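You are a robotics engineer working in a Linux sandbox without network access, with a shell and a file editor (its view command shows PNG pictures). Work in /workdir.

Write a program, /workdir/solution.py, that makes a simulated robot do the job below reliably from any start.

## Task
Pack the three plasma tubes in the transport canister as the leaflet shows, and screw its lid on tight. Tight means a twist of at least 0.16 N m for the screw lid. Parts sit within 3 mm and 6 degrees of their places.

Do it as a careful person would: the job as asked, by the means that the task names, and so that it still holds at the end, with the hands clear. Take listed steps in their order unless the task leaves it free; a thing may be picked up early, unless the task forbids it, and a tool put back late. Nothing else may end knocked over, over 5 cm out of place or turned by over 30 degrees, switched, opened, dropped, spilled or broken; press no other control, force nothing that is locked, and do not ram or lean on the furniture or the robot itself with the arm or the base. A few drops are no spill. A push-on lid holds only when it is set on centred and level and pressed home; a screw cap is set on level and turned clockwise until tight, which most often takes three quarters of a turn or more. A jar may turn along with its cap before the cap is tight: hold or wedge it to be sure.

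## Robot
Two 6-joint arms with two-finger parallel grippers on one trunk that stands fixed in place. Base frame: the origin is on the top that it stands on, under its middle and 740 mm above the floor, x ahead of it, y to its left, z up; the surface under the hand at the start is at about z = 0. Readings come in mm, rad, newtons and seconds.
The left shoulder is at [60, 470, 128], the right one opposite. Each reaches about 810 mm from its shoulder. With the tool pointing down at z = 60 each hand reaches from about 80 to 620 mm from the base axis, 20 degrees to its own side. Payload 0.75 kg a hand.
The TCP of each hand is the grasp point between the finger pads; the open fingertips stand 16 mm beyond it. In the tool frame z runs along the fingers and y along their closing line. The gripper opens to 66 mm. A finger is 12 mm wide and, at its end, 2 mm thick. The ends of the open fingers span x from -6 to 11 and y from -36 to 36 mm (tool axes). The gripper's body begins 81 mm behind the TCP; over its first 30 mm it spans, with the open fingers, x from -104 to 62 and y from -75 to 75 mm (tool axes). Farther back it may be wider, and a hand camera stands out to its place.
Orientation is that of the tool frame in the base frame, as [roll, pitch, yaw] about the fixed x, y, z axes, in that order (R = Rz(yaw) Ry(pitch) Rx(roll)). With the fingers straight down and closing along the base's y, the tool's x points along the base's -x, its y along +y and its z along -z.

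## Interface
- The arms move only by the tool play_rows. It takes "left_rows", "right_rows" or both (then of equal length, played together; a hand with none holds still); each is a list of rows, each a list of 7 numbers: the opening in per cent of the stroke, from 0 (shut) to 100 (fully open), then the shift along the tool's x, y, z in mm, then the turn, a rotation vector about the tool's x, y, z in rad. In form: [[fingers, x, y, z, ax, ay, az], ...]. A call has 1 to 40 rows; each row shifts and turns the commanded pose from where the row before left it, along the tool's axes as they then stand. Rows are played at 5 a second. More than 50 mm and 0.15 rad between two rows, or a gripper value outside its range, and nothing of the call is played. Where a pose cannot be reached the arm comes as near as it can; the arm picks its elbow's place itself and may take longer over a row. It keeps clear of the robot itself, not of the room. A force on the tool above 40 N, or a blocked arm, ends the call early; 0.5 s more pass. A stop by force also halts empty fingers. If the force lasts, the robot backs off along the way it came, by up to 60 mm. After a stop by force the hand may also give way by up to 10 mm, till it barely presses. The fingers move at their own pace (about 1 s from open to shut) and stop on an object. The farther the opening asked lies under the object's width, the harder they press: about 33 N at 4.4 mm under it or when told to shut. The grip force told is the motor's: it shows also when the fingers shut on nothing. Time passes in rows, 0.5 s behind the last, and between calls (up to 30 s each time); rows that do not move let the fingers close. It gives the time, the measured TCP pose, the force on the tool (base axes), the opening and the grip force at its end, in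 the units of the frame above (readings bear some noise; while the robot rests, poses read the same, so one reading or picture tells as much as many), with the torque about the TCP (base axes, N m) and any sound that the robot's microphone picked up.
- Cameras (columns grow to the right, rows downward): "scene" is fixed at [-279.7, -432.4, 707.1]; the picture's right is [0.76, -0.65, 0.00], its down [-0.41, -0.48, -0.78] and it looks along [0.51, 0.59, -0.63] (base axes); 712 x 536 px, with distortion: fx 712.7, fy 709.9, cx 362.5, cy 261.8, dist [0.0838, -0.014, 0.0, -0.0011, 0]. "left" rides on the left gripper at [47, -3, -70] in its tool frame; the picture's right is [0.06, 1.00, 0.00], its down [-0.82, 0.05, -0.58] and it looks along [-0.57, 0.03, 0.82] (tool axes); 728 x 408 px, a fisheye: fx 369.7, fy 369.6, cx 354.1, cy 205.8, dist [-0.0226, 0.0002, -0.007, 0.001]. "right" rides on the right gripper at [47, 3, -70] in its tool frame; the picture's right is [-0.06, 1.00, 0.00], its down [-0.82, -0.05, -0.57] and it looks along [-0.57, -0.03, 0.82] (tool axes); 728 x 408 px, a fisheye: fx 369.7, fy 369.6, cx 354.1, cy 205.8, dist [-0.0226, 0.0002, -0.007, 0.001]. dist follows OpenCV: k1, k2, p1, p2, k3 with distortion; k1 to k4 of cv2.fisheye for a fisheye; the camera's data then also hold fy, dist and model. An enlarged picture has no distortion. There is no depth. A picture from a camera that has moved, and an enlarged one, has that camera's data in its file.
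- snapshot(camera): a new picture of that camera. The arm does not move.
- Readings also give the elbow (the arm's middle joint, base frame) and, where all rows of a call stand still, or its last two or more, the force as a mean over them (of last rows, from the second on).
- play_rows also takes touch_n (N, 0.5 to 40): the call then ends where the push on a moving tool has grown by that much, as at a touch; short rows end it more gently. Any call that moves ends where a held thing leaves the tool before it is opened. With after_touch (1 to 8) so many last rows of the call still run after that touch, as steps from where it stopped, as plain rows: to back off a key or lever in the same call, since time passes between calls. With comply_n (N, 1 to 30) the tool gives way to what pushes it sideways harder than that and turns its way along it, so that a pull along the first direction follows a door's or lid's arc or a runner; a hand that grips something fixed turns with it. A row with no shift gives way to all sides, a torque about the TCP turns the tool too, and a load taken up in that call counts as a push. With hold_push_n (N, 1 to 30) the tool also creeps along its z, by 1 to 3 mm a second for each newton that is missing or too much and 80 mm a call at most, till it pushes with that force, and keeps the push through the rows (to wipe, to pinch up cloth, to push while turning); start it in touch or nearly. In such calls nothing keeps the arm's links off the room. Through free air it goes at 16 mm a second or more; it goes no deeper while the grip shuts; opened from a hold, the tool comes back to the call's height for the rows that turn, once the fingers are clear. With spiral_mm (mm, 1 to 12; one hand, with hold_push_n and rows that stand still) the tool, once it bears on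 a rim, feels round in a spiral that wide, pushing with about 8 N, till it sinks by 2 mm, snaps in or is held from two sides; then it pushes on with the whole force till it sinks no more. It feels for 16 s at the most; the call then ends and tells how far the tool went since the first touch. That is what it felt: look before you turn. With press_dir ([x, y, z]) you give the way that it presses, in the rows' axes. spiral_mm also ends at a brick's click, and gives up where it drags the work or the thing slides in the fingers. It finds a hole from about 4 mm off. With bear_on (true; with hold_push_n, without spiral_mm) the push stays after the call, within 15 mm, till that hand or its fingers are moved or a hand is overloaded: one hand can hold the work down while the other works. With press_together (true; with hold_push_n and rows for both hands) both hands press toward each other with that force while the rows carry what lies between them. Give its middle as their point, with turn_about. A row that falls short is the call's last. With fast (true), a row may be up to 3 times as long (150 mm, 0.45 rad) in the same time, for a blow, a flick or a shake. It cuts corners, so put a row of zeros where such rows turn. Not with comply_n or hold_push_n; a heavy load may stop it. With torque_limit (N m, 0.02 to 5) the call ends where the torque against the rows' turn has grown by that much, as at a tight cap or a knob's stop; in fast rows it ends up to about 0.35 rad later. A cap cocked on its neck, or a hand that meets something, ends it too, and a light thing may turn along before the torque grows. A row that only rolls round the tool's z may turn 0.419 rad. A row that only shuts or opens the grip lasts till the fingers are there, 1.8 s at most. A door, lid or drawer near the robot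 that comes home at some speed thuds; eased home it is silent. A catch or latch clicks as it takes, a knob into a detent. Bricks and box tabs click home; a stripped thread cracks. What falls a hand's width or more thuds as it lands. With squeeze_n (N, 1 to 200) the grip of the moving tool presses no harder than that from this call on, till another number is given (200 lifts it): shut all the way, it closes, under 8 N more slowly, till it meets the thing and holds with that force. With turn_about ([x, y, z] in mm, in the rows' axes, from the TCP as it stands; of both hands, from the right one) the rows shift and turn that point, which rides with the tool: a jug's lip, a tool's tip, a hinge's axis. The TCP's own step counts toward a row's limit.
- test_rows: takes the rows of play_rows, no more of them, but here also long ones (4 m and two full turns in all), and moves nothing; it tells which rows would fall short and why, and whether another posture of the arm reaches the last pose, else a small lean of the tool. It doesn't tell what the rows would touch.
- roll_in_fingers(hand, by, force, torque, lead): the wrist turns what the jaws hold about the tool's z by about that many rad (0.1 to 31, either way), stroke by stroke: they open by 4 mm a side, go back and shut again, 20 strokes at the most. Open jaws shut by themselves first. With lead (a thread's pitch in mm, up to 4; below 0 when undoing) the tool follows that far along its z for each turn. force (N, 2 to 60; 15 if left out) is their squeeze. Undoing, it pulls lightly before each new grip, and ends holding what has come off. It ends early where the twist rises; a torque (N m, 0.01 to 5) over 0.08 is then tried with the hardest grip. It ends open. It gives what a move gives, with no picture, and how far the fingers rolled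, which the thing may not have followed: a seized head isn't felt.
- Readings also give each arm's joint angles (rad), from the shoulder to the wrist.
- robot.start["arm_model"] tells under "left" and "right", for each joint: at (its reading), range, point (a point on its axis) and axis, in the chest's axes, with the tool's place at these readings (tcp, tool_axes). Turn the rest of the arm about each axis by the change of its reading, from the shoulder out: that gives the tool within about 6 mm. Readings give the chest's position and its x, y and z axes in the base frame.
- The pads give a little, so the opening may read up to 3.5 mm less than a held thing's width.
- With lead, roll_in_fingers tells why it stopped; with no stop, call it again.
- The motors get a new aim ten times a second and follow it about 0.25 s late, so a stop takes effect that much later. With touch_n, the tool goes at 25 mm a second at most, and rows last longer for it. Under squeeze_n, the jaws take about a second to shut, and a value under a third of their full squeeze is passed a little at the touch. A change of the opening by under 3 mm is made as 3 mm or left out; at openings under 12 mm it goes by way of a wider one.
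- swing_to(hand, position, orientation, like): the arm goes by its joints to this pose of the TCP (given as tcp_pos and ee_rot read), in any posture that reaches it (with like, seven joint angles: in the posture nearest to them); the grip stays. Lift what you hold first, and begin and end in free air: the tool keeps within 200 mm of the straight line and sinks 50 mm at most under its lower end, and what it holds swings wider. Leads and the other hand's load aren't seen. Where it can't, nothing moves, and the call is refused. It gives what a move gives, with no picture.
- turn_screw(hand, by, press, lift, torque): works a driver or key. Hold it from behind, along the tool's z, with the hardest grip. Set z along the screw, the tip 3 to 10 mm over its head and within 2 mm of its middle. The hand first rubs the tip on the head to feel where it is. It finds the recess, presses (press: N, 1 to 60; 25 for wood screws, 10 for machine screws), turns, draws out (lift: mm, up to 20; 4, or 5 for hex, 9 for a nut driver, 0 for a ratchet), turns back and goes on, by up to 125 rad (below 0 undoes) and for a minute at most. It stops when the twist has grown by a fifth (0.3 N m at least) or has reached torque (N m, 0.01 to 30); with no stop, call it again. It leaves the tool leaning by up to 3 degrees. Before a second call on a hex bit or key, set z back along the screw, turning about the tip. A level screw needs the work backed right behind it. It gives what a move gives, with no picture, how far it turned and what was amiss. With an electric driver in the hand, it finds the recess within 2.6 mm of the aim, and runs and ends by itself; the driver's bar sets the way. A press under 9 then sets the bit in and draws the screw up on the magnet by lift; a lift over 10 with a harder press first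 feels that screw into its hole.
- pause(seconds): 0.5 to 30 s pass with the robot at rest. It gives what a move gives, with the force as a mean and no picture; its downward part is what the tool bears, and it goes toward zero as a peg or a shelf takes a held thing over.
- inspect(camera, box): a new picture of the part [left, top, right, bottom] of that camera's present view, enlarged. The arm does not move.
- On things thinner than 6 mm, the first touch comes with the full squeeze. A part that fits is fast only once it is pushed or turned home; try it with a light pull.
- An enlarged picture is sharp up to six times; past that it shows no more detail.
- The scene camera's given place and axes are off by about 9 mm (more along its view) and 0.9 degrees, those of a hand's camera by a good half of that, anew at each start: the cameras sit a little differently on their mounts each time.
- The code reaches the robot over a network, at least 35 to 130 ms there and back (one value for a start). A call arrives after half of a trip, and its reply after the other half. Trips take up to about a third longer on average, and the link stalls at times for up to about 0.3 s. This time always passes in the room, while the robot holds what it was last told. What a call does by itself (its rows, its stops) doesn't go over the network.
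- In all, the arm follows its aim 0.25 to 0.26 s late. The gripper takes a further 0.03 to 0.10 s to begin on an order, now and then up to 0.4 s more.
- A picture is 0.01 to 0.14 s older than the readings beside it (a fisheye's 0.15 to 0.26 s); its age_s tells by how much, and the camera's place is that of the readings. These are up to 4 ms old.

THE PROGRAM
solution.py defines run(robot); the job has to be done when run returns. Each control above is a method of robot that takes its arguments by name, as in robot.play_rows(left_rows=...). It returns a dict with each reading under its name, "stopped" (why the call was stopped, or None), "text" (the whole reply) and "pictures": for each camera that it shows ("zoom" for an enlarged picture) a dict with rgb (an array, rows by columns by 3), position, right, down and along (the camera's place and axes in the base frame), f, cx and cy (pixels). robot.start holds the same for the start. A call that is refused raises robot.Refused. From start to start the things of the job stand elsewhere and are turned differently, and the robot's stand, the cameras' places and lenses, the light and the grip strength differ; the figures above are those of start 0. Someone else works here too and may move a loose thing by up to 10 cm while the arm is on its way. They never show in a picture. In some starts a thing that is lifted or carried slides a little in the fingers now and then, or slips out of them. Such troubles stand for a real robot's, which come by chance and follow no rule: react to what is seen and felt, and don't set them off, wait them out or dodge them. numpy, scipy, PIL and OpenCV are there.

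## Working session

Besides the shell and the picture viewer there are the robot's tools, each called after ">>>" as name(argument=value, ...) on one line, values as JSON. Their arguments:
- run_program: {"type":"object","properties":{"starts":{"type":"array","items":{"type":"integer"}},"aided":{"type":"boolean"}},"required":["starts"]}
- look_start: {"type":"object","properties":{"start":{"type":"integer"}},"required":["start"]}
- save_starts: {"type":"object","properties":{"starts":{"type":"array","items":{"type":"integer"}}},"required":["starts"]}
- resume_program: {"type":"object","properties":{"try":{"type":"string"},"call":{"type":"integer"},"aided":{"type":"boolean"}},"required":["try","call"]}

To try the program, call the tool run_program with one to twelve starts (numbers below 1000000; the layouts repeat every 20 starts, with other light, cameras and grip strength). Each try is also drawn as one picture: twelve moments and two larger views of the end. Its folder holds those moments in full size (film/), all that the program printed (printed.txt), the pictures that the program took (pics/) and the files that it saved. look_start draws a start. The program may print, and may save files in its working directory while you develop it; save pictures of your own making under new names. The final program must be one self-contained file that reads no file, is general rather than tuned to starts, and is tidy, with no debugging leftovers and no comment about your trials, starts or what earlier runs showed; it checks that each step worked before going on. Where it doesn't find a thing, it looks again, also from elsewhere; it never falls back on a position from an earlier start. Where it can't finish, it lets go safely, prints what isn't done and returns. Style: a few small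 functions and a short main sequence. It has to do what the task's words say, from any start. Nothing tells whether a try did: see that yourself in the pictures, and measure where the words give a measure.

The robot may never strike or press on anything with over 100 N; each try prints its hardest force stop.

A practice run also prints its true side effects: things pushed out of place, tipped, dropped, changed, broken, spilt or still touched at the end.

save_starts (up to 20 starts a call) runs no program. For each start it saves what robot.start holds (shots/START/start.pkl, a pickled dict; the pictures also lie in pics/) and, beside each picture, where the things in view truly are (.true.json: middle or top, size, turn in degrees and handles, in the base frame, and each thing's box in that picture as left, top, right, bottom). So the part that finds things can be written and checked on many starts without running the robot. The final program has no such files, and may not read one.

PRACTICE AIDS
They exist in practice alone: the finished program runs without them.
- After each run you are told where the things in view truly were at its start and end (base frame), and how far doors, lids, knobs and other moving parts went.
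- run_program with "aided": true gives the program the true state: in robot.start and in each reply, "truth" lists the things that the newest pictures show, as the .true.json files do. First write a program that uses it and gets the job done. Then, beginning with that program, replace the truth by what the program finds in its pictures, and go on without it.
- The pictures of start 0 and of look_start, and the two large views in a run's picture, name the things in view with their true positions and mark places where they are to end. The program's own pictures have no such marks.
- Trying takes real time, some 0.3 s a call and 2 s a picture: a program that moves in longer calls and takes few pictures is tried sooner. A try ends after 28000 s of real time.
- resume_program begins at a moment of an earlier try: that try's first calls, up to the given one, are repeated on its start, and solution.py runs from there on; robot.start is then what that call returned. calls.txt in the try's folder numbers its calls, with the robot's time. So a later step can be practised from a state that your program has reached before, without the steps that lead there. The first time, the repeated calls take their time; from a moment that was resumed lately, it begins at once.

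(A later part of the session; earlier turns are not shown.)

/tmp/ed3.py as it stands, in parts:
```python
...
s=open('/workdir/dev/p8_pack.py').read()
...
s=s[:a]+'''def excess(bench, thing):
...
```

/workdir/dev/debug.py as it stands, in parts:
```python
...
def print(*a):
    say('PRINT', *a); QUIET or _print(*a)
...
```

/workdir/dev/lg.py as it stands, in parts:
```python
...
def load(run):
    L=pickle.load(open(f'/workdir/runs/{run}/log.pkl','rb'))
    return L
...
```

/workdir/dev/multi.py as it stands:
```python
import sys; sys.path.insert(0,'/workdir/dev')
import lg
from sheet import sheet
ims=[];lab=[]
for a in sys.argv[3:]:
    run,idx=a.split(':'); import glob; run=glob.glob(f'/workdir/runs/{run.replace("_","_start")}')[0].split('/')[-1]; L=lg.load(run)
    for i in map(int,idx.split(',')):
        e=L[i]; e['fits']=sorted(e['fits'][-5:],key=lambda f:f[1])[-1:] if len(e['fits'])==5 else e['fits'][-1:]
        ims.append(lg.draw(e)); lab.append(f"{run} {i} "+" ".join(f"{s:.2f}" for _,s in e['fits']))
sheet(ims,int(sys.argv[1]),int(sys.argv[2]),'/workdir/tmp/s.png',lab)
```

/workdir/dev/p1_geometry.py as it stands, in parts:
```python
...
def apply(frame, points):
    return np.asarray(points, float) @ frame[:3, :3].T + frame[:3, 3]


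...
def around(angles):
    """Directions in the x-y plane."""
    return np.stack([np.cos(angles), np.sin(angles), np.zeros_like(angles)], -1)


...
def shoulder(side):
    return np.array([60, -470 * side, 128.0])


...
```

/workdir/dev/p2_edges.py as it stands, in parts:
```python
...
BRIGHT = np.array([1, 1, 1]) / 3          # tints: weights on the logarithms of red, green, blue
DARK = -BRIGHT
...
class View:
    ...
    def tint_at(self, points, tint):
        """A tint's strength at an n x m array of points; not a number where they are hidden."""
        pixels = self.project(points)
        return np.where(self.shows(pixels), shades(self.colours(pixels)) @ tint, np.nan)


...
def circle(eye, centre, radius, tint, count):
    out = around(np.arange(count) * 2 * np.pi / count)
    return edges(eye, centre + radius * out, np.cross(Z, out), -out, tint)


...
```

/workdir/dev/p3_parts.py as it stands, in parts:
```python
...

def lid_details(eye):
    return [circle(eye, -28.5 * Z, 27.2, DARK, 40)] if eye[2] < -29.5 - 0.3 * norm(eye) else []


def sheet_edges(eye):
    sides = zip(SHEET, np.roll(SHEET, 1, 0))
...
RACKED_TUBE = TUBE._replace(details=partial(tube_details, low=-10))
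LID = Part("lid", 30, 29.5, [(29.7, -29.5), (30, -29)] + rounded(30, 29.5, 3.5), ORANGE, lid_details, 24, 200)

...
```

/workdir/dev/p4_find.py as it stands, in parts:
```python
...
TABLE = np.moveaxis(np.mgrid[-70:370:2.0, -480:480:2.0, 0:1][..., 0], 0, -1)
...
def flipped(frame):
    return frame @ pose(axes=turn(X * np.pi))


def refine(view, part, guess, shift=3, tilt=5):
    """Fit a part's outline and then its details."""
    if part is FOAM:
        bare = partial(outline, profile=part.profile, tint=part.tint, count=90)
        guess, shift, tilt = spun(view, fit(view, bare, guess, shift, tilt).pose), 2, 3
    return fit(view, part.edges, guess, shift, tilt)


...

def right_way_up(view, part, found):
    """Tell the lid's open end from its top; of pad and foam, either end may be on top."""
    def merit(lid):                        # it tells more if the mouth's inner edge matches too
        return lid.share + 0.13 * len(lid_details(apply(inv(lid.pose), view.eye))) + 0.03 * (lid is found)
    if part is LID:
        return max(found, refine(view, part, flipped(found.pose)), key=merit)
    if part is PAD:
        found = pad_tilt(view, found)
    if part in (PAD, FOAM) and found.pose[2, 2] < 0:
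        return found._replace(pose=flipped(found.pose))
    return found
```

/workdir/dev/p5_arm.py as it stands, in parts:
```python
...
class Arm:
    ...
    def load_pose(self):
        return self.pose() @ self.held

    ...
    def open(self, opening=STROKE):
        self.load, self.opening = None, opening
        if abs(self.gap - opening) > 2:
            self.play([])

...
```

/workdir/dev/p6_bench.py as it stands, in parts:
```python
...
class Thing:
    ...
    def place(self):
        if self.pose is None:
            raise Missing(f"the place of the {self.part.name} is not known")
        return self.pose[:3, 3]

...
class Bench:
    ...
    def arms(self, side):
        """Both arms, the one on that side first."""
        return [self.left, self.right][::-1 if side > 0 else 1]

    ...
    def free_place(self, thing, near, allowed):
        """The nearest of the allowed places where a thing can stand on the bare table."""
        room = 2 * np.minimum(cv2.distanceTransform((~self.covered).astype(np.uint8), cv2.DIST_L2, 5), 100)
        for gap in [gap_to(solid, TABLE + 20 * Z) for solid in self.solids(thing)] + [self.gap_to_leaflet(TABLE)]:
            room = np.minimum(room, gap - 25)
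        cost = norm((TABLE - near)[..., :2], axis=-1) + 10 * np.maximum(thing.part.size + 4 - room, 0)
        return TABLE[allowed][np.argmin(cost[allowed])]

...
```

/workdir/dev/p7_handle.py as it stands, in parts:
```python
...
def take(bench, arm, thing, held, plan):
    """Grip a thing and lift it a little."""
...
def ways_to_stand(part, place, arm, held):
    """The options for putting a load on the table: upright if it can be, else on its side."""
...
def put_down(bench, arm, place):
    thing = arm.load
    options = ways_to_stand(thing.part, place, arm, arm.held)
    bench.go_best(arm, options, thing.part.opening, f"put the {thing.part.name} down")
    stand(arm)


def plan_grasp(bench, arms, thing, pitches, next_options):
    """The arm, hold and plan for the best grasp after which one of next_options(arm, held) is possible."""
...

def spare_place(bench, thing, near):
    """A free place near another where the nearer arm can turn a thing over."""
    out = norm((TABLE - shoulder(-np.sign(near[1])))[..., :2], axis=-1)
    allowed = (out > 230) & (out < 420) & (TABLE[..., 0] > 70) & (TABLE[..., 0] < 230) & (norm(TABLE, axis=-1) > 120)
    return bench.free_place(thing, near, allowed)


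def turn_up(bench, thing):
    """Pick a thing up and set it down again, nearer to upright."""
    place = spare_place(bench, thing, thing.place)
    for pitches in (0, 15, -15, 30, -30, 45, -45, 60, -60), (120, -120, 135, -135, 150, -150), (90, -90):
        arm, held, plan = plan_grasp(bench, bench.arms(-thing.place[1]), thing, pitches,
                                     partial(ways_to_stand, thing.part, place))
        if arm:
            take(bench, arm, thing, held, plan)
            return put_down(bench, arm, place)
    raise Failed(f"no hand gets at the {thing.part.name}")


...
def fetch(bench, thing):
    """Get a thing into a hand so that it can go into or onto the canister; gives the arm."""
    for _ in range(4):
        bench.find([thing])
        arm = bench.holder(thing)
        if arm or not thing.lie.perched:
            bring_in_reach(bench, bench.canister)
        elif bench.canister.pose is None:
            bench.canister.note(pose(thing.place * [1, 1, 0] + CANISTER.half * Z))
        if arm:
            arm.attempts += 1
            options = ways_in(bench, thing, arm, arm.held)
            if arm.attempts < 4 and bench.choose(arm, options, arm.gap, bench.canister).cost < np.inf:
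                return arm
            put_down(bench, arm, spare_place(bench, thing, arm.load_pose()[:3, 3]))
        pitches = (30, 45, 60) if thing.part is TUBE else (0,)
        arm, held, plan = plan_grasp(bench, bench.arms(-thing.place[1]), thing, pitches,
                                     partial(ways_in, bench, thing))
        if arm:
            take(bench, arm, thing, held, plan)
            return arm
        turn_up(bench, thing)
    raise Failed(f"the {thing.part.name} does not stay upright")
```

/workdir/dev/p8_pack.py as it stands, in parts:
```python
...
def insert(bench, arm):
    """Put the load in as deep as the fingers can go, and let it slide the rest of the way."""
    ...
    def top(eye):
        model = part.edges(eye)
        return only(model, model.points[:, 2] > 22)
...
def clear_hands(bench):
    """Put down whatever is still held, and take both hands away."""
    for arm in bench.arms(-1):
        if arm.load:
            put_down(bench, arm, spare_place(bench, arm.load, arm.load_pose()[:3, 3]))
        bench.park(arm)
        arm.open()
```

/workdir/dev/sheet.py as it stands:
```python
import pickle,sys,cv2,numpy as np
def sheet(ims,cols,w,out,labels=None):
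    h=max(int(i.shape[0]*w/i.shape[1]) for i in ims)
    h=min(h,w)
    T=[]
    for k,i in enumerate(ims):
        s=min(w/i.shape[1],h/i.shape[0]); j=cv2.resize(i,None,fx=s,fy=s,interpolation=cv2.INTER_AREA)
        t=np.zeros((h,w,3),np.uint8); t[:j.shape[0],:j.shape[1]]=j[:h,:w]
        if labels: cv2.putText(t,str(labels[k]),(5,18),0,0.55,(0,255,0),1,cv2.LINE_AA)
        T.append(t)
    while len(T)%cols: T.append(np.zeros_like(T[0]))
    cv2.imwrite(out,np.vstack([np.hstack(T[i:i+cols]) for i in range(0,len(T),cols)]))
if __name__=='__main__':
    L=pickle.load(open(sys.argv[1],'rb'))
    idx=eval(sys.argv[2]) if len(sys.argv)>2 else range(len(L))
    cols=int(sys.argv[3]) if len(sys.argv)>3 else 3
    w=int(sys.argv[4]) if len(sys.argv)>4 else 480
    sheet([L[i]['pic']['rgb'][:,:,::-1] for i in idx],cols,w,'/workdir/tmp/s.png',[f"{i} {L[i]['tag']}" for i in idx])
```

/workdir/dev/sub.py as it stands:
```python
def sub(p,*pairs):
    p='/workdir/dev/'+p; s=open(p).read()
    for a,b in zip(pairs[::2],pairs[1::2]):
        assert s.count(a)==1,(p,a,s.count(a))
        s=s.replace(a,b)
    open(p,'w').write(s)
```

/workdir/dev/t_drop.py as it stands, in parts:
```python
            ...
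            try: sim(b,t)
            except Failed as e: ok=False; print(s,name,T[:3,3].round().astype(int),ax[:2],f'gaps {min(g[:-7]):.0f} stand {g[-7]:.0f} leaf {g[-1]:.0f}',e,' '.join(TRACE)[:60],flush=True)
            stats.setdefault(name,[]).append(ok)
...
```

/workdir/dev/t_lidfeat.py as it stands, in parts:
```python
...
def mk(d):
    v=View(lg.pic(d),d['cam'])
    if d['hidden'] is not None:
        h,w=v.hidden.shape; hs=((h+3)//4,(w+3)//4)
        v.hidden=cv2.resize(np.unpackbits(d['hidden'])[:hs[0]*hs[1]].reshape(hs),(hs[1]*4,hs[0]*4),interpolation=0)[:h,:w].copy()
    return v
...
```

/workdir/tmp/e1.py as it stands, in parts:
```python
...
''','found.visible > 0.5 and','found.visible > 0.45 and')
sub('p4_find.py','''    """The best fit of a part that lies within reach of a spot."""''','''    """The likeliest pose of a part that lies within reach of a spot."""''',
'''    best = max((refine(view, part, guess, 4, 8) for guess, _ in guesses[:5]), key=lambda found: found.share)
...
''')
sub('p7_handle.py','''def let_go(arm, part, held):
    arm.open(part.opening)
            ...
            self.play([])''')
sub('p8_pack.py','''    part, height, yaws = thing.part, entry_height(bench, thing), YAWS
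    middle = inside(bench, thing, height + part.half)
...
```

View /workdir/tmp/s.png

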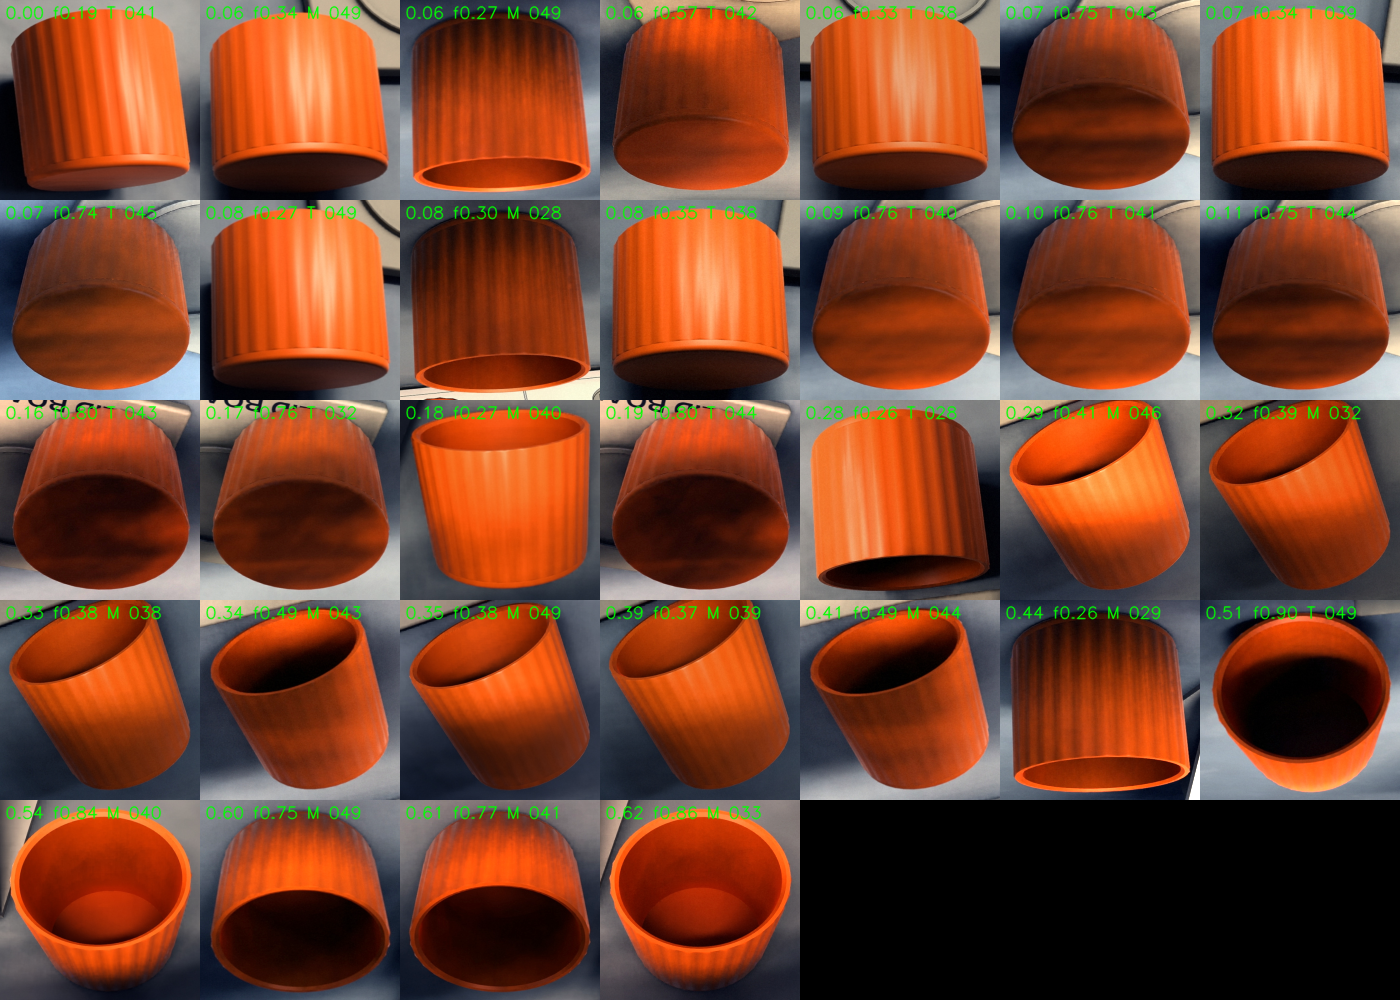

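```bash
cd /workdir && cat > tmp/pl3.py <<'EOF'
import pickle,numpy as np,sys,cv2,warnings; warnings.simplefilter('ignore'); sys.path.insert(0,'/workdir/dev')
from sheet import sheet
F=pickle.load(open('/workdir/tmp/lidfeat.pkl','rb'))
G=[f for f in F if f['facing']>0.22 and np.isfinite(f['step'])]
for f in G: f['mouth']=f['step']>0.25 or (f['said'] and not (f['run']=='049_start0' and f['p']==67))
print(sum(f['mouth'] for f in G),len(G))
for name,w in ('red',[1,0,0]),('bright',[1/3]*3):
  for o,i in (28.5,25.5),(28.5,26),(28,26),(28,26.5),(28,25),(28,24),(27.5,26),(28,22):
    for q in 50,35:
      r=[]
      for lo,hi in (0.22,0.36),(0.36,1.1):
        v=lambda f: np.nanpercentile((f['S'][int(2*o)]-f['S'][int(2*i)])@w,q)
        m=[v(f) for f in G if f['mouth'] and lo<f['facing']<hi]; t=[v(f) for f in G if not f['mouth'] and lo<f['facing']<hi]
        r.append(f"mouth min {min(m):.2f} top max {max(t):.2f}")
      print(name,o,i,q,r)
H=sorted([f for f in F if -0.12<f['facing']<0.36],key=lambda f:f['facing'])
g=lambda im: np.clip(im*np.clip(200/np.percentile(im,95),1,3),0,255).astype(np.uint8)
sheet([g(f['crop']) for f in H],7,200,'/workdir/tmp/s.png',[f"f{f['facing']:.2f} {f['a']:.2f} {f['b']:.2f} {f['c']:.2f}" for f in H]); print(len(H))
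EOF
python3 tmp/pl3.py
```

```text
36 642
red 28.5 25.5 50 ['mouth min 0.06 top max 0.08', 'mouth min 0.29 top max 0.19']
red 28.5 25.5 35 ['mouth min -0.09 top max 0.02', 'mouth min -0.04 top max 0.15']
red 28.5 26 50 ['mouth min -0.01 top max 0.06', 'mouth min 0.29 top max 0.17']
red 28.5 26 35 ['mouth min -0.10 top max 0.02', 'mouth min -0.08 top max 0.12']
red 28 26 50 ['mouth min 0.01 top max 0.04', 'mouth min 0.14 top max 0.10']
red 28 26 35 ['mouth min -0.03 top max 0.01', 'mouth min 0.01 top max 0.06']
red 28 26.5 50 ['mouth min -0.01 top max 0.03', 'mouth min 0.07 top max 0.08']
red 28 26.5 35 ['mouth min -0.04 top max 0.01', 'mouth min -0.02 top max 0.04']
red 28 25 50 ['mouth min 0.15 top max 0.07', 'mouth min 0.16 top max 0.14']
red 28 25 35 ['mouth min -0.05 top max 0.02', 'mouth min 0.05 top max 0.08']
red 28 24 50 ['mouth min 0.13 top max 0.08', 'mouth min 0.13 top max 0.17']
red 28 24 35 ['mouth min -0.07 top max 0.03', 'mouth min 0.05 top max 0.11']
red 27.5 26 50 ['mouth min 0.01 top max 0.04', 'mouth min 0.01 top max 0.07']
red 27.5 26 35 ['mouth min -0.02 top max 0.01', 'mouth min -0.00 top max 0.03']
red 28 22 50 ['mouth min 0.07 top max 0.11', 'mouth min 0.03 top max 0.21']
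red 28 22 35 ['mouth min -0.07 top max 0.04', 'mouth min -0.04 top max 0.13']
bright 28.5 25.5 50 ['mouth min 0.18 top max 0.21', 'mouth min 0.51 top max 0.16']
bright 28.5 25.5 35 ['mouth min 0.08 top max 0.09', 'mouth min 0.11 top max 0.10']
bright 28.5 26 50 ['mouth min 0.11 top max 0.20', 'mouth min 0.50 top max 0.14']
bright 28.5 26 35 ['mouth min 0.04 top max 0.08', 'mouth min 0.05 top max 0.08']
bright 28 26 50 ['mouth min 0.03 top max 0.10', 'mouth min 0.25 top max 0.09']
bright 28 26 35 ['mouth min -0.01 top max 0.05', 'mouth min 0.05 top max 0.05']
bright 28 26.5 50 ['mouth min 0.03 top max 0.08', 'mouth min 0.11 top max 0.09']
bright 28 26.5 35 ['mouth min -0.02 top max 0.04', 'mouth min 0.03 top max 0.03']
bright 28 25 50 ['mouth min 0.18 top max 0.11', 'mouth min 0.27 top max 0.11']
bright 28 25 35 ['mouth min 0.05 top max 0.07', 'mouth min 0.12 top max 0.06']
bright 28 24 50 ['mouth min 0.47 top max 0.14', 'mouth min 0.28 top max 0.13']
bright 28 24 35 ['mouth min 0.23 top max 0.10', 'mouth min 0.15 top max 0.09']
bright 27.5 26 50 ['mouth min 0.00 top max 0.06', 'mouth min 0.01 top max 0.05']
bright 27.5 26 35 ['mouth min -0.02 top max 0.03', 'mouth min -0.00 top max 0.03']
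bright 28 22 50 ['mouth min 0.41 top max 0.18', 'mouth min 0.21 top max 0.16']
bright 28 22 35 ['mouth min 0.30 top max 0.12', 'mouth min 0.15 top max 0.11']
31
```

View /workdir/tmp/s.png

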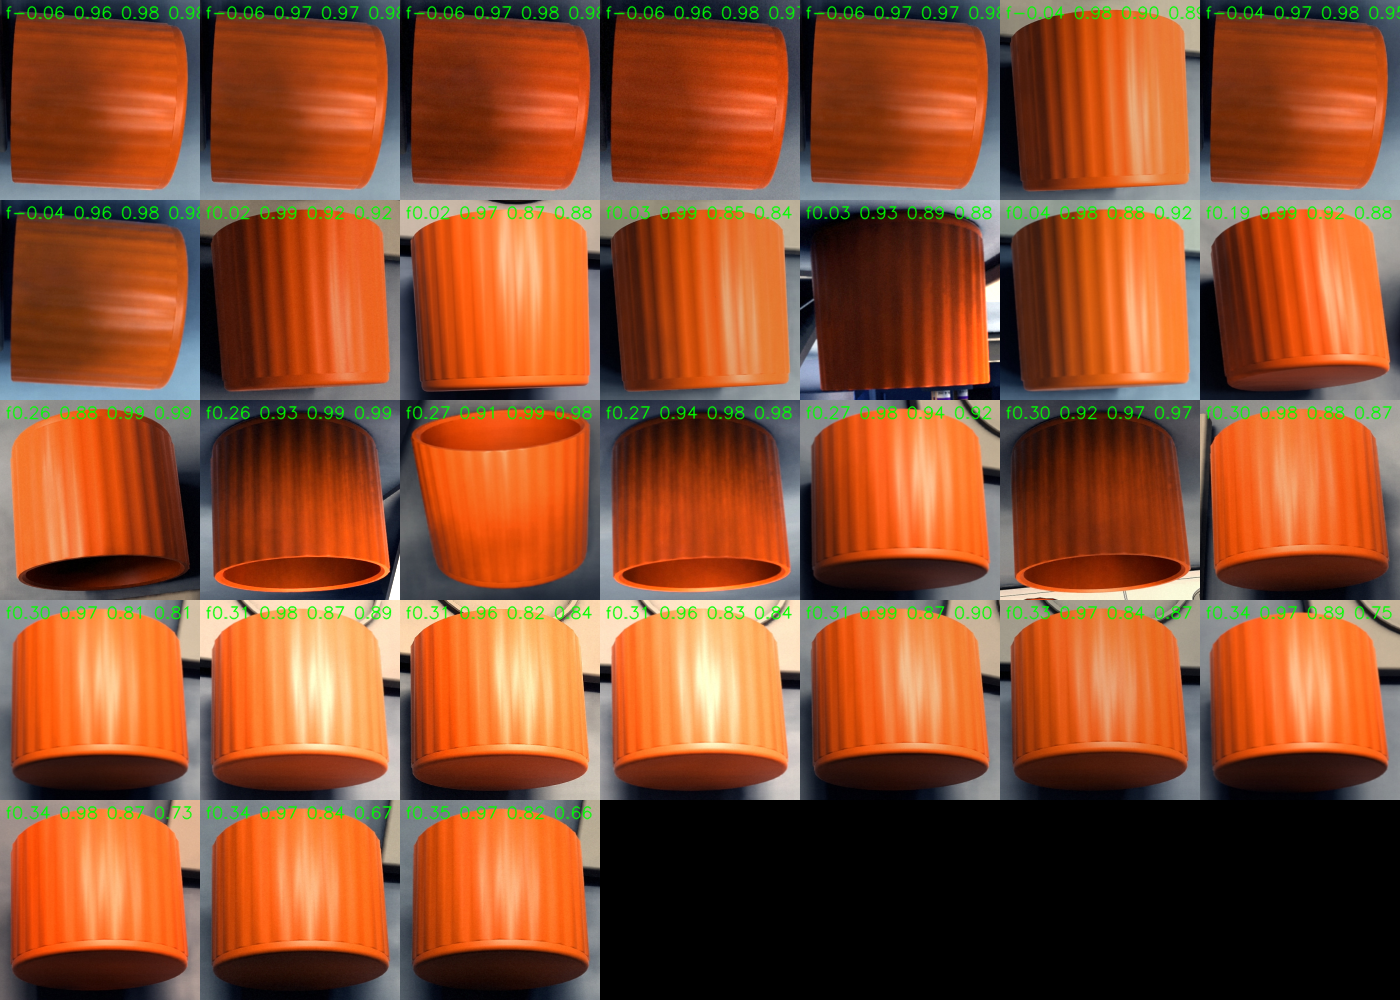

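```bash
cd /workdir/dev && python3 - <<'EOF'
from sub import sub
sub('p4_find.py','''def right_way_up(view, part, found):
    """Tell the lid's open end from its top; of pad and foam, either end may be on top."""
    def merit(lid):                        # it tells more if the mouth's inner edge matches too
        return lid.share + 0.13 * len(lid_details(apply(inv(lid.pose), view.eye))) + 0.03 * (lid is found)
    if part is LID:
        return max(found, refine(view, part, flipped(found.pose)), key=merit)
''','''def mouth_sign(view, lid):
    """If the lid's mouth faces the eye in this pose: how much that is borne out by its being darker than its rim."""
    eye = apply(inv(lid), view.eye) + LID.half * Z
    rings = np.multiply.outer([28.4, 24.8], around(np.arange(48) * np.pi / 24)) - LID.half * Z
    rim, within = view.tint_at(apply(lid, rings), BRIGHT)
    steps = (rim - within)[np.isfinite(rim - within)]
    return np.median(steps) - 0.3 if eye[2] < -0.22 * norm(eye) and len(steps) > 20 else 0


def right_way_up(view, part, found):
    """Tell the lid's open end from its top; of pad and foam, either end may be on top."""
    if part is LID:
        return max(found, refine(view, part, flipped(found.pose)),
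                   key=lambda lid: lid.share + mouth_sign(view, lid.pose) + 0.06 * (lid is found))
''')
EOF
cd /workdir && cat > dev/t_lidway.py <<'EOF'
import sys; sys.path.insert(0,'/workdir/dev')
exec(open('/workdir/dev/t_lidfeat.py').read().split("if __name__")[0])
F=pickle.load(open('/workdir/tmp/lidfeat.pkl','rb')); k=int(sys.argv[1]); M=[]
for i,(d,f) in enumerate(zip(D,F)):
    if i%2!=k: continue
    mouth=f['said'] if f['facing']<0.22 else bool(f['step']>0.25 or f['said'])
    if f['run']=='049_start0' and f['p'] in (63,67): mouth=not f['said']
    T=d['T'] if mouth==f['said'] else flipped(d['T']); v=mk(d)
    r=[refine(v,LID,G) for G in (T,flipped(T))]
    m=[x.share+mouth_sign(v,x.pose) for x in r]
    M.append((m[0]-m[1],f['facing'],mouth,f['run'],f['p']))
pickle.dump(M,open(f'/workdir/tmp/lidway{k}.pkl','wb'))
EOF
(python3 dev/t_lidway.py 0 & python3 dev/t_lidway.py 1; wait) && python3 - <<'EOF'
import pickle,numpy as np
M=sum((pickle.load(open(f'/workdir/tmp/lidway{k}.pkl','rb')) for k in (0,1)),[])
for lo,hi in (-1,-0.12),(-0.12,0.22),(0.22,0.45),(0.45,1.1):
    G=sorted(m for m in M if lo<m[1]<hi); print(lo,hi,len(G),[(round(m[0],2),m[2],m[3],m[4]) for m in G[:6]])
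EOF
```

```text
-1 -0.12 92 [(np.float64(-0.04), np.False_, '028_start48', 72), (np.float64(-0.03), np.False_, '038_start80', 69), (np.float64(-0.01), np.True_, '038_start99', 65), (np.float64(-0.0), np.False_, '032_start53', 102), (np.float64(-0.0), np.False_, '040_start19', 71), (np.float64(-0.0), np.False_, '038_start95', 68)]
-0.12 0.22 14 [(np.float64(-0.05), True, '049_start0', 63), (np.float64(-0.02), np.True_, '040_start8', 28), (np.float64(-0.01), np.False_, '028_start48', 28), (np.float64(0.01), np.True_, '033_start68', 28), (np.float64(0.01), np.True_, '049_start8', 32), (np.float64(0.01), np.True_, '041_start8', 28)]
0.22 0.45 25 [(np.float64(-0.2), True, '039_start95', 28), (np.float64(-0.18), True, '049_start15', 15), (np.float64(-0.18), True, '032_start55', 28), (np.float64(-0.16), True, '038_start95', 29), (np.float64(-0.13), True, '046_start115', 29), (np.float64(0.02), True, '049_start0', 71)]
0.45 1.1 617 [(np.float64(0.26), True, '040_start20', 28), (np.float64(0.28), True, '049_start0', 68), (np.float64(0.31), True, '045_start100', 28), (np.float64(0.31), True, '041_start20', 37), (np.float64(0.33), True, '042_start20', 28), (np.float64(0.34), False, '044_start21', 28)]
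```

```bash
cd /workdir && cat > tmp/q.py <<'EOF'
import sys; sys.path.insert(0,'/workdir/dev')
exec(open('/workdir/dev/t_lidfeat.py').read().split("if __name__")[0])
F=pickle.load(open('/workdir/tmp/lidfeat.pkl','rb'))
np.set_printoptions(precision=2,suppress=True,linewidth=200)
for d,f in zip(D,F):
    if (d['run'],d['p']) in (('039_start95',28),('049_start15',15),('049_start0',71)):
        v=mk(d); T=d['T']
        r=[refine(v,LID,G) for G in (T,flipped(T))]
        print(d['run'],f['said'],f['facing'],f['step'],[(x.share,x.visible,mouth_sign(v,x.pose)) for x in r])
        S=f['S']@BRIGHT; print(S[57]-S[51]); print(S[57]-S[49])
EOF
python3 tmp/q.py; python3 dev/multi.py 3 400 039_95:28 049_15:15 049_0:71
```

```text
039_start95 True 0.36746118871498945 0.39479923 [(np.float64(0.919298357330424), np.float64(0.8615384615384616), np.float64(-0.23758869171142577)), (np.float64(0.8838745875541025), np.float64(0.8777777777777778), 0)]
[0.03  nan  nan  nan  nan  nan  nan  nan  nan  nan  nan  nan 0.55 0.62 0.57 0.6  0.66 0.7  0.62 0.62 0.61 0.69 0.69 0.57 0.79 0.83 0.73 0.74 0.79 0.83 0.8  0.75 0.77 0.63 0.54 0.47 0.51 0.4  0.27
 0.11 0.03 0.   0.11 0.07 0.02 0.02 0.02 0.11]
[-0.09   nan   nan   nan   nan   nan   nan   nan   nan   nan   nan   nan  0.5   0.54  0.57  0.57  0.59  0.66  0.57  0.6   0.5   0.63  0.64  0.53  0.64  0.64  0.64  0.66  0.71  0.76  0.79  0.7   0.73
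  0.63  0.6   0.59  0.46  0.33  0.33  0.32  0.25  0.18  0.13  0.11  0.1   0.01 -0.04 -0.02]
049_start0 True 0.26808280162831805 0.058529854 [(np.float64(0.9797464613787188), np.float64(1.0), np.float64(-0.024050958951313983)), (np.float64(0.9391562095007616), np.float64(1.0), 0)]
[-0.22 -0.17 -0.26 -0.06 -0.06  0.11  0.36  0.66  1.02  1.09  1.24  1.25  1.25  1.11  0.67  0.3   0.24  0.27  0.25  0.29  0.21  0.14  0.03 -0.01 -0.04 -0.04 -0.02  0.05  0.16  0.25  0.28  0.27  0.23
  0.14  0.17  0.33  0.75  1.04  1.11  1.05  1.04  0.75  0.49  0.18  0.06 -0.34 -0.09 -0.18]
[ 0.02  0.1   0.03  0.26  0.34  0.51  0.72  0.74  1.01  1.09  1.19  1.28  1.2   1.1   1.01  0.83  0.54  0.33  0.3   0.28  0.21  0.14  0.02 -0.01 -0.04 -0.04 -0.02  0.06  0.14  0.22  0.25  0.27  0.33
  0.38  0.59  0.84  0.91  1.04  1.14  1.09  0.95  0.72  0.53  0.49  0.54  0.18  0.33  0.16]
049_start15 True 0.38111621698185183 0.34804416 [(np.float64(0.8965077386186224), np.float64(1.0), np.float64(-0.19227271080017133)), (np.float64(0.8890543185714868), np.float64(1.0), 0)]
[-0.01 -0.07 -0.01 -0.04 -0.08 -0.04  0.03  0.02  0.03  0.16  0.31  0.43  0.58  0.56  0.72  0.7   0.76  0.74  0.67  0.68  0.68  0.68  0.75  0.88  1.08  1.22  1.13  1.13  1.08  1.    0.95  0.89  0.89
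  0.77  0.8   0.72  0.63  0.49  0.25  0.15  0.07 -0.02  0.03  0.06 -0.01  0.08  0.02  0.03]
[-0.18 -0.14 -0.16 -0.23 -0.12 -0.01  0.04  0.08  0.11  0.12  0.27  0.38  0.53  0.52  0.66  0.66  0.73  0.72  0.63  0.63  0.64  0.66  0.68  0.76  0.86  0.95  0.94  0.99  0.97  0.88  0.87  0.86  0.87
  0.78  0.81  0.68  0.58  0.5   0.33  0.33  0.29  0.22  0.17  0.07  0.03  0.03 -0.05 -0.08]
```

View /workdir/tmp/s.png

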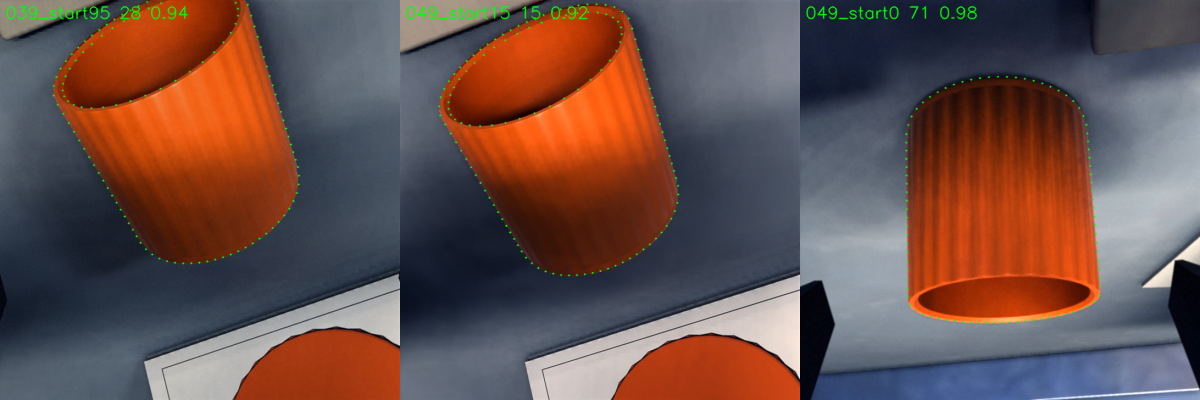

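```bash
cd /workdir/dev && python3 - <<'EOF'
from sub import sub
sub('p3_parts.py','''def lid_details(eye):
    return [circle(eye, -28.5 * Z, 27.2, DARK, 40)] if eye[2] < -29.5 - 0.3 * norm(eye) else []


''','', 'ORANGE, lid_details, 24, 200)','ORANGE, lambda eye: [], 24, 200)')
EOF
grep -n lid_details p*.py; cd /workdir; cat > tmp/rep.py <<'EOF'
import pickle,numpy as np
M=sum((pickle.load(open(f'/workdir/tmp/lidway{k}.pkl','rb')) for k in (0,1)),[])
for lo,hi in (-1,-0.12),(-0.12,0.22),(0.22,0.45),(0.45,1.1):
    G=sorted(m for m in M if lo<m[1]<hi); print(lo,hi,len(G),[(round(float(m[0]),2),bool(m[2]),m[3],m[4]) for m in G[:6]])
EOF
(python3 dev/t_lidway.py 0 & python3 dev/t_lidway.py 1; wait) && python3 tmp/rep.py
```

```text
-1 -0.12 92 [(-0.04, False, '028_start48', 72), (-0.03, False, '038_start80', 69), (-0.01, True, '038_start99', 65), (-0.0, False, '032_start53', 102), (-0.0, False, '040_start19', 71), (-0.0, False, '038_start95', 68)]
-0.12 0.22 14 [(-0.05, True, '049_start0', 63), (-0.02, True, '040_start8', 28), (-0.01, False, '028_start48', 28), (0.01, True, '033_start68', 28), (0.01, True, '049_start8', 32), (0.01, True, '041_start8', 28)]
0.22 0.45 25 [(0.02, True, '049_start0', 71), (0.17, False, '049_start0', 67), (0.19, False, '049_start0', 73), (0.2, True, '028_start48', 62), (0.22, False, '029_start40', 61), (0.25, True, '040_start3', 60)]
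0.45 1.1 617 [(0.2, False, '044_start21', 74), (0.22, False, '044_start32', 33), (0.23, True, '049_start0', 68), (0.23, False, '043_start32', 36), (0.23, False, '044_start37', 81), (0.24, False, '032_start52', 27)]
```

```bash
cd /workdir/dev && cp p7_handle.py /workdir/tmp/p7_before.py && python3 - <<'EOF'
from sub import sub
sub('p7_handle.py','''def spare_place(bench, thing, near):
    """A free place near another where the nearer arm can turn a thing over."""
    out = norm((TABLE - shoulder(-np.sign(near[1])))[..., :2], axis=-1)
    allowed = (out > 230) & (out < 420) & (TABLE[..., 0] > 70) & (TABLE[..., 0] < 230) & (norm(TABLE, axis=-1) > 120)
    return bench.free_place(thing, near, allowed)
''','''def spare_place(bench, thing, side):
    """A free place in front of the arm on that side, where it has room to turn a thing over."""
    out = norm((TABLE - shoulder(side))[..., :2], axis=-1)
    allowed = (out > 230) & (out < 420) & (TABLE[..., 0] > 70) & (TABLE[..., 0] < 230) & (norm(TABLE, axis=-1) > 120)
    return bench.free_place(thing, np.array([230, -280 * side, 0]), allowed)
''','''    place = spare_place(bench, thing, thing.place)
    for pitches in (0, 15, -15, 30, -30, 45, -45, 60, -60), (120, -120, 135, -135, 150, -150), (90, -90):
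        arm, held, plan = plan_grasp(bench, bench.arms(-thing.place[1]), thing, pitches,
                                     partial(ways_to_stand, thing.part, place))
        if arm:
            take(bench, arm, thing, held, plan)
            return put_down(bench, arm, place)
''','''    places = {arm: spare_place(bench, thing, arm.side) for arm in bench.arms(1)}
    for pitches in (0, 15, -15, 30, -30, 45, -45, 60, -60), (120, -120, 135, -135, 150, -150), (90, -90):
        arm, held, plan = plan_grasp(bench, bench.arms(-thing.place[1]), thing, pitches,
                                     lambda arm, held: ways_to_stand(thing.part, places[arm], arm, held))
        if arm:
            take(bench, arm, thing, held, plan)
            return put_down(bench, arm, places[arm])
''','''put_down(bench, arm, spare_place(bench, thing, arm.load_pose()[:3, 3]))''','''put_down(bench, arm, spare_place(bench, thing, arm.side))''')
sub('p8_pack.py','''spare_place(bench, arm.load, arm.load_pose()[:3, 3]))''','''spare_place(bench, arm.load, arm.side))''')
EOF
cd /workdir; (timeout 500 python3 dev/t_plan.py 0 1 2 3 4 5 6 7 8 9 > tmp/a.txt 2>&1 & timeout 500 python3 dev/t_plan.py 10 11 12 13 14 15 16 17 18 19 > tmp/b.txt 2>&1; wait); cat tmp/a.txt tmp/b.txt | sed 's/tube l p[0-9]* [0-9.]* in [0-9.]* | //g' | cut -c1-330
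```

```text
0 pad l p0 2.1 in 0.1 | foam l p0 0.3 in 0.2 | lid r p120 4.4 go 0.6 stood [ 228 -288   30] lid r p45 2.1 go 0.4 stood [ 228 -288   30] lid r p0 1.2 in 0.5 | tight 0.7 0.2
1 pad l p0 2.1 in 0.1 | foam l p0 0.3 in 0.2 | lid r p0 1.3 in 0.9 | tight 0.8 0.3
2 cani r p0 0.2 stood [114 -40  31] pad l p0 2.0 in 0.1 | foam l p0 0.4 in 0.3 | lid r p0 1.4 in 1.1 | tight 1.0 0.2
3 pad l p0 1.6 in 0.1 | foam l p0 0.3 in 0.2 | lid r p0 1.4 in 0.9 | tight 0.9 0.3
4 pad l p15 2.6 go 1.6 stood [198 212   8] pad l p0 2.7 in 0.1 | foam l p0 0.4 in 0.1 | lid r p0 1.2 in 0.9 | tight 0.9 0.2
5 pad l p0 1.7 in 0.1 | foam l p0 0.3 in 0.1 | lid r p0 2.4 in 0.9 | tight 0.7 0.3
6 cani l p0 0.1 stood [128 -38  31] pad l p0 2.0 in 0.1 | foam l p0 0.2 in 0.1 | lid r p0 1.8 in 0.9 | tight 0.8 0.2
7 cani r p0 0.1 stood [144 -36  31] pad l p0 1.8 in 0.1 | foam l p0 0.2 in 0.2 | lid r p0 1.0 in 0.9 | tight 0.8 0.2
8 pad l p0 2.4 in 0.2 | foam l p0 0.4 in 0.1 | lid r p60 5.0 go 0.6 stood [ 228 -312   30] lid r p0 1.0 in 0.5 | tight 0.6 0.2
9 pad l p0 3.5 in 0.2 | foam l p0 0.7 in 0.3 | lid r p0 1.3 in 0.9 | tight 0.5 0.3
10 pad l p0 2.0 in 0.1 | foam l p0 0.3 in 0.2 | lid r p0 1.3 in 0.8 | tight 1.0 0.2
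11 cani r p0 0.2 stood [114  40  31] pad l p0 2.0 in 0.1 | foam l p0 0.4 in 0.2 | lid r p0 1.3 in 0.7 | tight 0.9 0.2
12 cani r p0 0.1 stood [198 -24  31] pad l p0 1.7 in 0.1 | foam l p0 0.3 in 0.2 | lid r p0 1.2 in 0.9 | tight 0.7 0.3
13 cani l p0 0.1 stood [164  32  31] pad l p30 3.9 go 0.8 stood [228 152   8] pad l p0 1.9 in 0.1 | foam l p0 0.4 in 0.2 | lid r p0 1.2 in 0.8 | tight 0.6 0.3
14 cani l p0 0.1 stood [154  34  31] pad l p0 1.7 in 0.1 | foam l p0 1.6 in 0.1 | lid r p15 1.0 go 0.2 stood [ 228 -290   30] lid r p0 1.5 in 1.0 | tight 1.1 0.2
15 pad l p0 1.7 in 0.1 | foam l p0 0.3 in 0.1 | lid r p120 3.5 go 0.1 stood [ 228 -280   30] lid r p45 2.0 go 0.4 stood [ 228 -280   30] lid r p0 1.1 in 0.6 | tight 1.2 0.3
16 pad l p0 2.2 in 0.1 | foam l p0 0.5 in 0.2 | lid r p0 1.2 in 0.9 | tight 0.9 0.2
17 cani r p0 0.2 stood [164 -32  31] pad l p0 1.9 in 0.1 | foam l p0 0.4 in 0.3 | lid r p0 1.1 in 0.8 | tight 0.7 0.3
18 cani l p0 0.1 stood [144  36  31] pad l p45 5.5 go 1.9 stood [228 258   8] pad l p0 1.9 in 0.1 | foam l p0 0.3 in 0.2 | lid r p0 1.1 in 0.8 | tight 0.8 0.2
19 pad l p0 1.5 in 0.1 | foam l p0 0.3 in 0.2 | lid r p0 1.2 in 0.9 | tight 1.0 0.2
```

```bash
cd /workdir; (timeout 560 python3 dev/t_drop.py 3 foam,tube,lid 1 3 6 9 > tmp/a.txt 2>&1 & timeout 560 python3 dev/t_drop.py 3 foam,tube,lid 11 14 16 19 > tmp/b.txt 2>&1; wait); cat tmp/a.txt tmp/b.txt | cut -c1-190
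```

```text
1 tube [158  91   8] [0.6 0.8] gaps 36 stand 96 leaf 89 the tube does not stay upright take tube l p120 c5.9 go c1.2 stood [194  94   8] take tube 
1 tube [143 101   8] [-0.2  1. ] gaps 26 stand 108 leaf 114 the tube does not stay upright take tube r p120 c5.8 go c1.2 stood [ 228 -280    8] take tu
3 foam [191  10  22] [-0.4  0.9] gaps 33 stand 116 leaf 64 the foam insert does not stay upright take foam r p120 c4.6 go c0.2 stood [ 228 -280   22] take fo
3 tube [165 -56   8] [-0.5 -0.8] gaps 27 stand 115 leaf 78 no hand gets at the tube 
6 tube [ 74 -79   8] [ 0.2 -1. ] gaps 27 stand 25 leaf 160 the tube does not stay upright take tube r p90 c3.7 go c0.4 stood [ 174 -142    8] take tub
9 tube [212  35   8] [0.9 0.5] gaps 12 stand 128 leaf 51 the tube does not stay upright take tube l p90 c3.7 go c0.5 stood [228 312   8] take tube l
9 tube [84 69  8] [0.5 0.9] gaps 26 stand 22 leaf 165 the tube does not stay upright take tube l p90 c4.2 go c0.5 stood [228 312   8] take tube l
9 tube [73 76  8] [0.2 1. ] gaps 21 stand 22 leaf 182 the tube does not stay upright take tube l p90 c5.0 go c0.5 stood [228 312   8] take tube l
{'foam': (11, 12), 'tube': (5, 12), 'lid': (12, 12)}
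16 tube [109  57   8] [-1.   0.2] gaps 21 stand 44 leaf 123 no hand gets at the tube 
19 tube [ 97 106   8] [ 0.9 -0.5] gaps 14 stand 86 leaf 118 the tube does not stay upright take tube l p90 c5.4 go c0.7 stood [214 298   8] take tube l
19 tube [86 44  8] [-0.4 -0.9] gaps 25 stand 16 leaf 140 no hand gets at the tube 
{'foam': (12, 12), 'tube': (9, 12), 'lid': (12, 12)}
```

```bash
cd /workdir; sed -i "s/' '.join(TRACE)\[:60\]/' '.join(TRACE).replace('take ','').replace(name,'')[:260]/" dev/t_drop.py; (timeout 560 python3 dev/t_drop.py 3 foam,tube 1 3 > tmp/a.txt 2>&1 & timeout 560 python3 dev/t_drop.py 3 foam,tube 6 9 > tmp/b.txt 2>&1; wait); cat tmp/a.txt tmp/b.txt | cut -c1-330
```

```text
1 tube [158  91   8] [0.6 0.8] gaps 36 stand 96 leaf 89 the tube does not stay upright  l p120 c5.9 go c1.2 stood [194  94   8]  l p120 c5.2 go c1.1 stood [194  94   8]  l p120 c5.2 go c1.1 stood [194  94   8]  l p120 c5.2 go c1.1 stood [194  94   8]
1 tube [143 101   8] [-0.2  1. ] gaps 26 stand 108 leaf 114 the tube does not stay upright  r p120 c5.8 go c1.2 stood [ 228 -280    8]  r p120 c5.1 go c0.9 stood [ 228 -280    8]  r p120 c5.1 go c0.9 stood [ 228 -280    8]  r p120 c5.1 go c0.9 stood [ 228 -280    8]
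3 foam [191  10  22] [-0.4  0.9] gaps 33 stand 116 leaf 64 the foam insert does not stay upright  r p120 c4.6 go c0.2 stood [ 228 -280   22]  r p120 c3.2 go c0.1 stood [ 228 -280   22]  r p120 c3.2 go c0.1 stood [ 228 -280   22]  r p120 c3.2 go c0.1 stood [ 228 -280   22]
3 tube [165 -56   8] [-0.5 -0.8] gaps 27 stand 115 leaf 78 no hand gets at the tube 
{'foam': (5, 6), 'tube': (3, 6)}
6 tube [ 74 -79   8] [ 0.2 -1. ] gaps 27 stand 25 leaf 160 the tube does not stay upright  r p90 c3.7 go c0.4 stood [ 174 -142    8]  r p120 c4.8 go c0.8 stood [ 174 -142    8]  r p120 c4.7 go c0.8 stood [ 174 -142    8]  r p120 c4.7 go c0.8 stood [ 174 -142    8]
9 tube [212  35   8] [0.9 0.5] gaps 12 stand 128 leaf 51 the tube does not stay upright  l p90 c3.7 go c0.5 stood [228 312   8]  l p120 c6.5 go c1.1 stood [228 312   8]  l p120 c4.8 go c0.9 stood [228 312   8]  l p120 c4.8 go c0.9 stood [228 312   8]
9 tube [84 69  8] [0.5 0.9] gaps 26 stand 22 leaf 165 the tube does not stay upright  l p90 c4.2 go c0.5 stood [228 312   8]  l p120 c6.7 go c1.6 stood [228 312   8]  l p120 c5.3 go c1.0 stood [228 312   8]  l p120 c5.3 go c1.0 stood [228 312   8]
9 tube [73 76  8] [0.2 1. ] gaps 21 stand 22 leaf 182 the tube does not stay upright  l p90 c5.0 go c0.5 stood [228 312   8]  l p120 c5.9 go c1.0 stood [228 312   8]  l p120 c4.8 go c0.9 stood [228 312   8]  l p120 c4.8 go c0.9 stood [228 312   8]
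{'foam': (6, 6), 'tube': (2, 6)}
```

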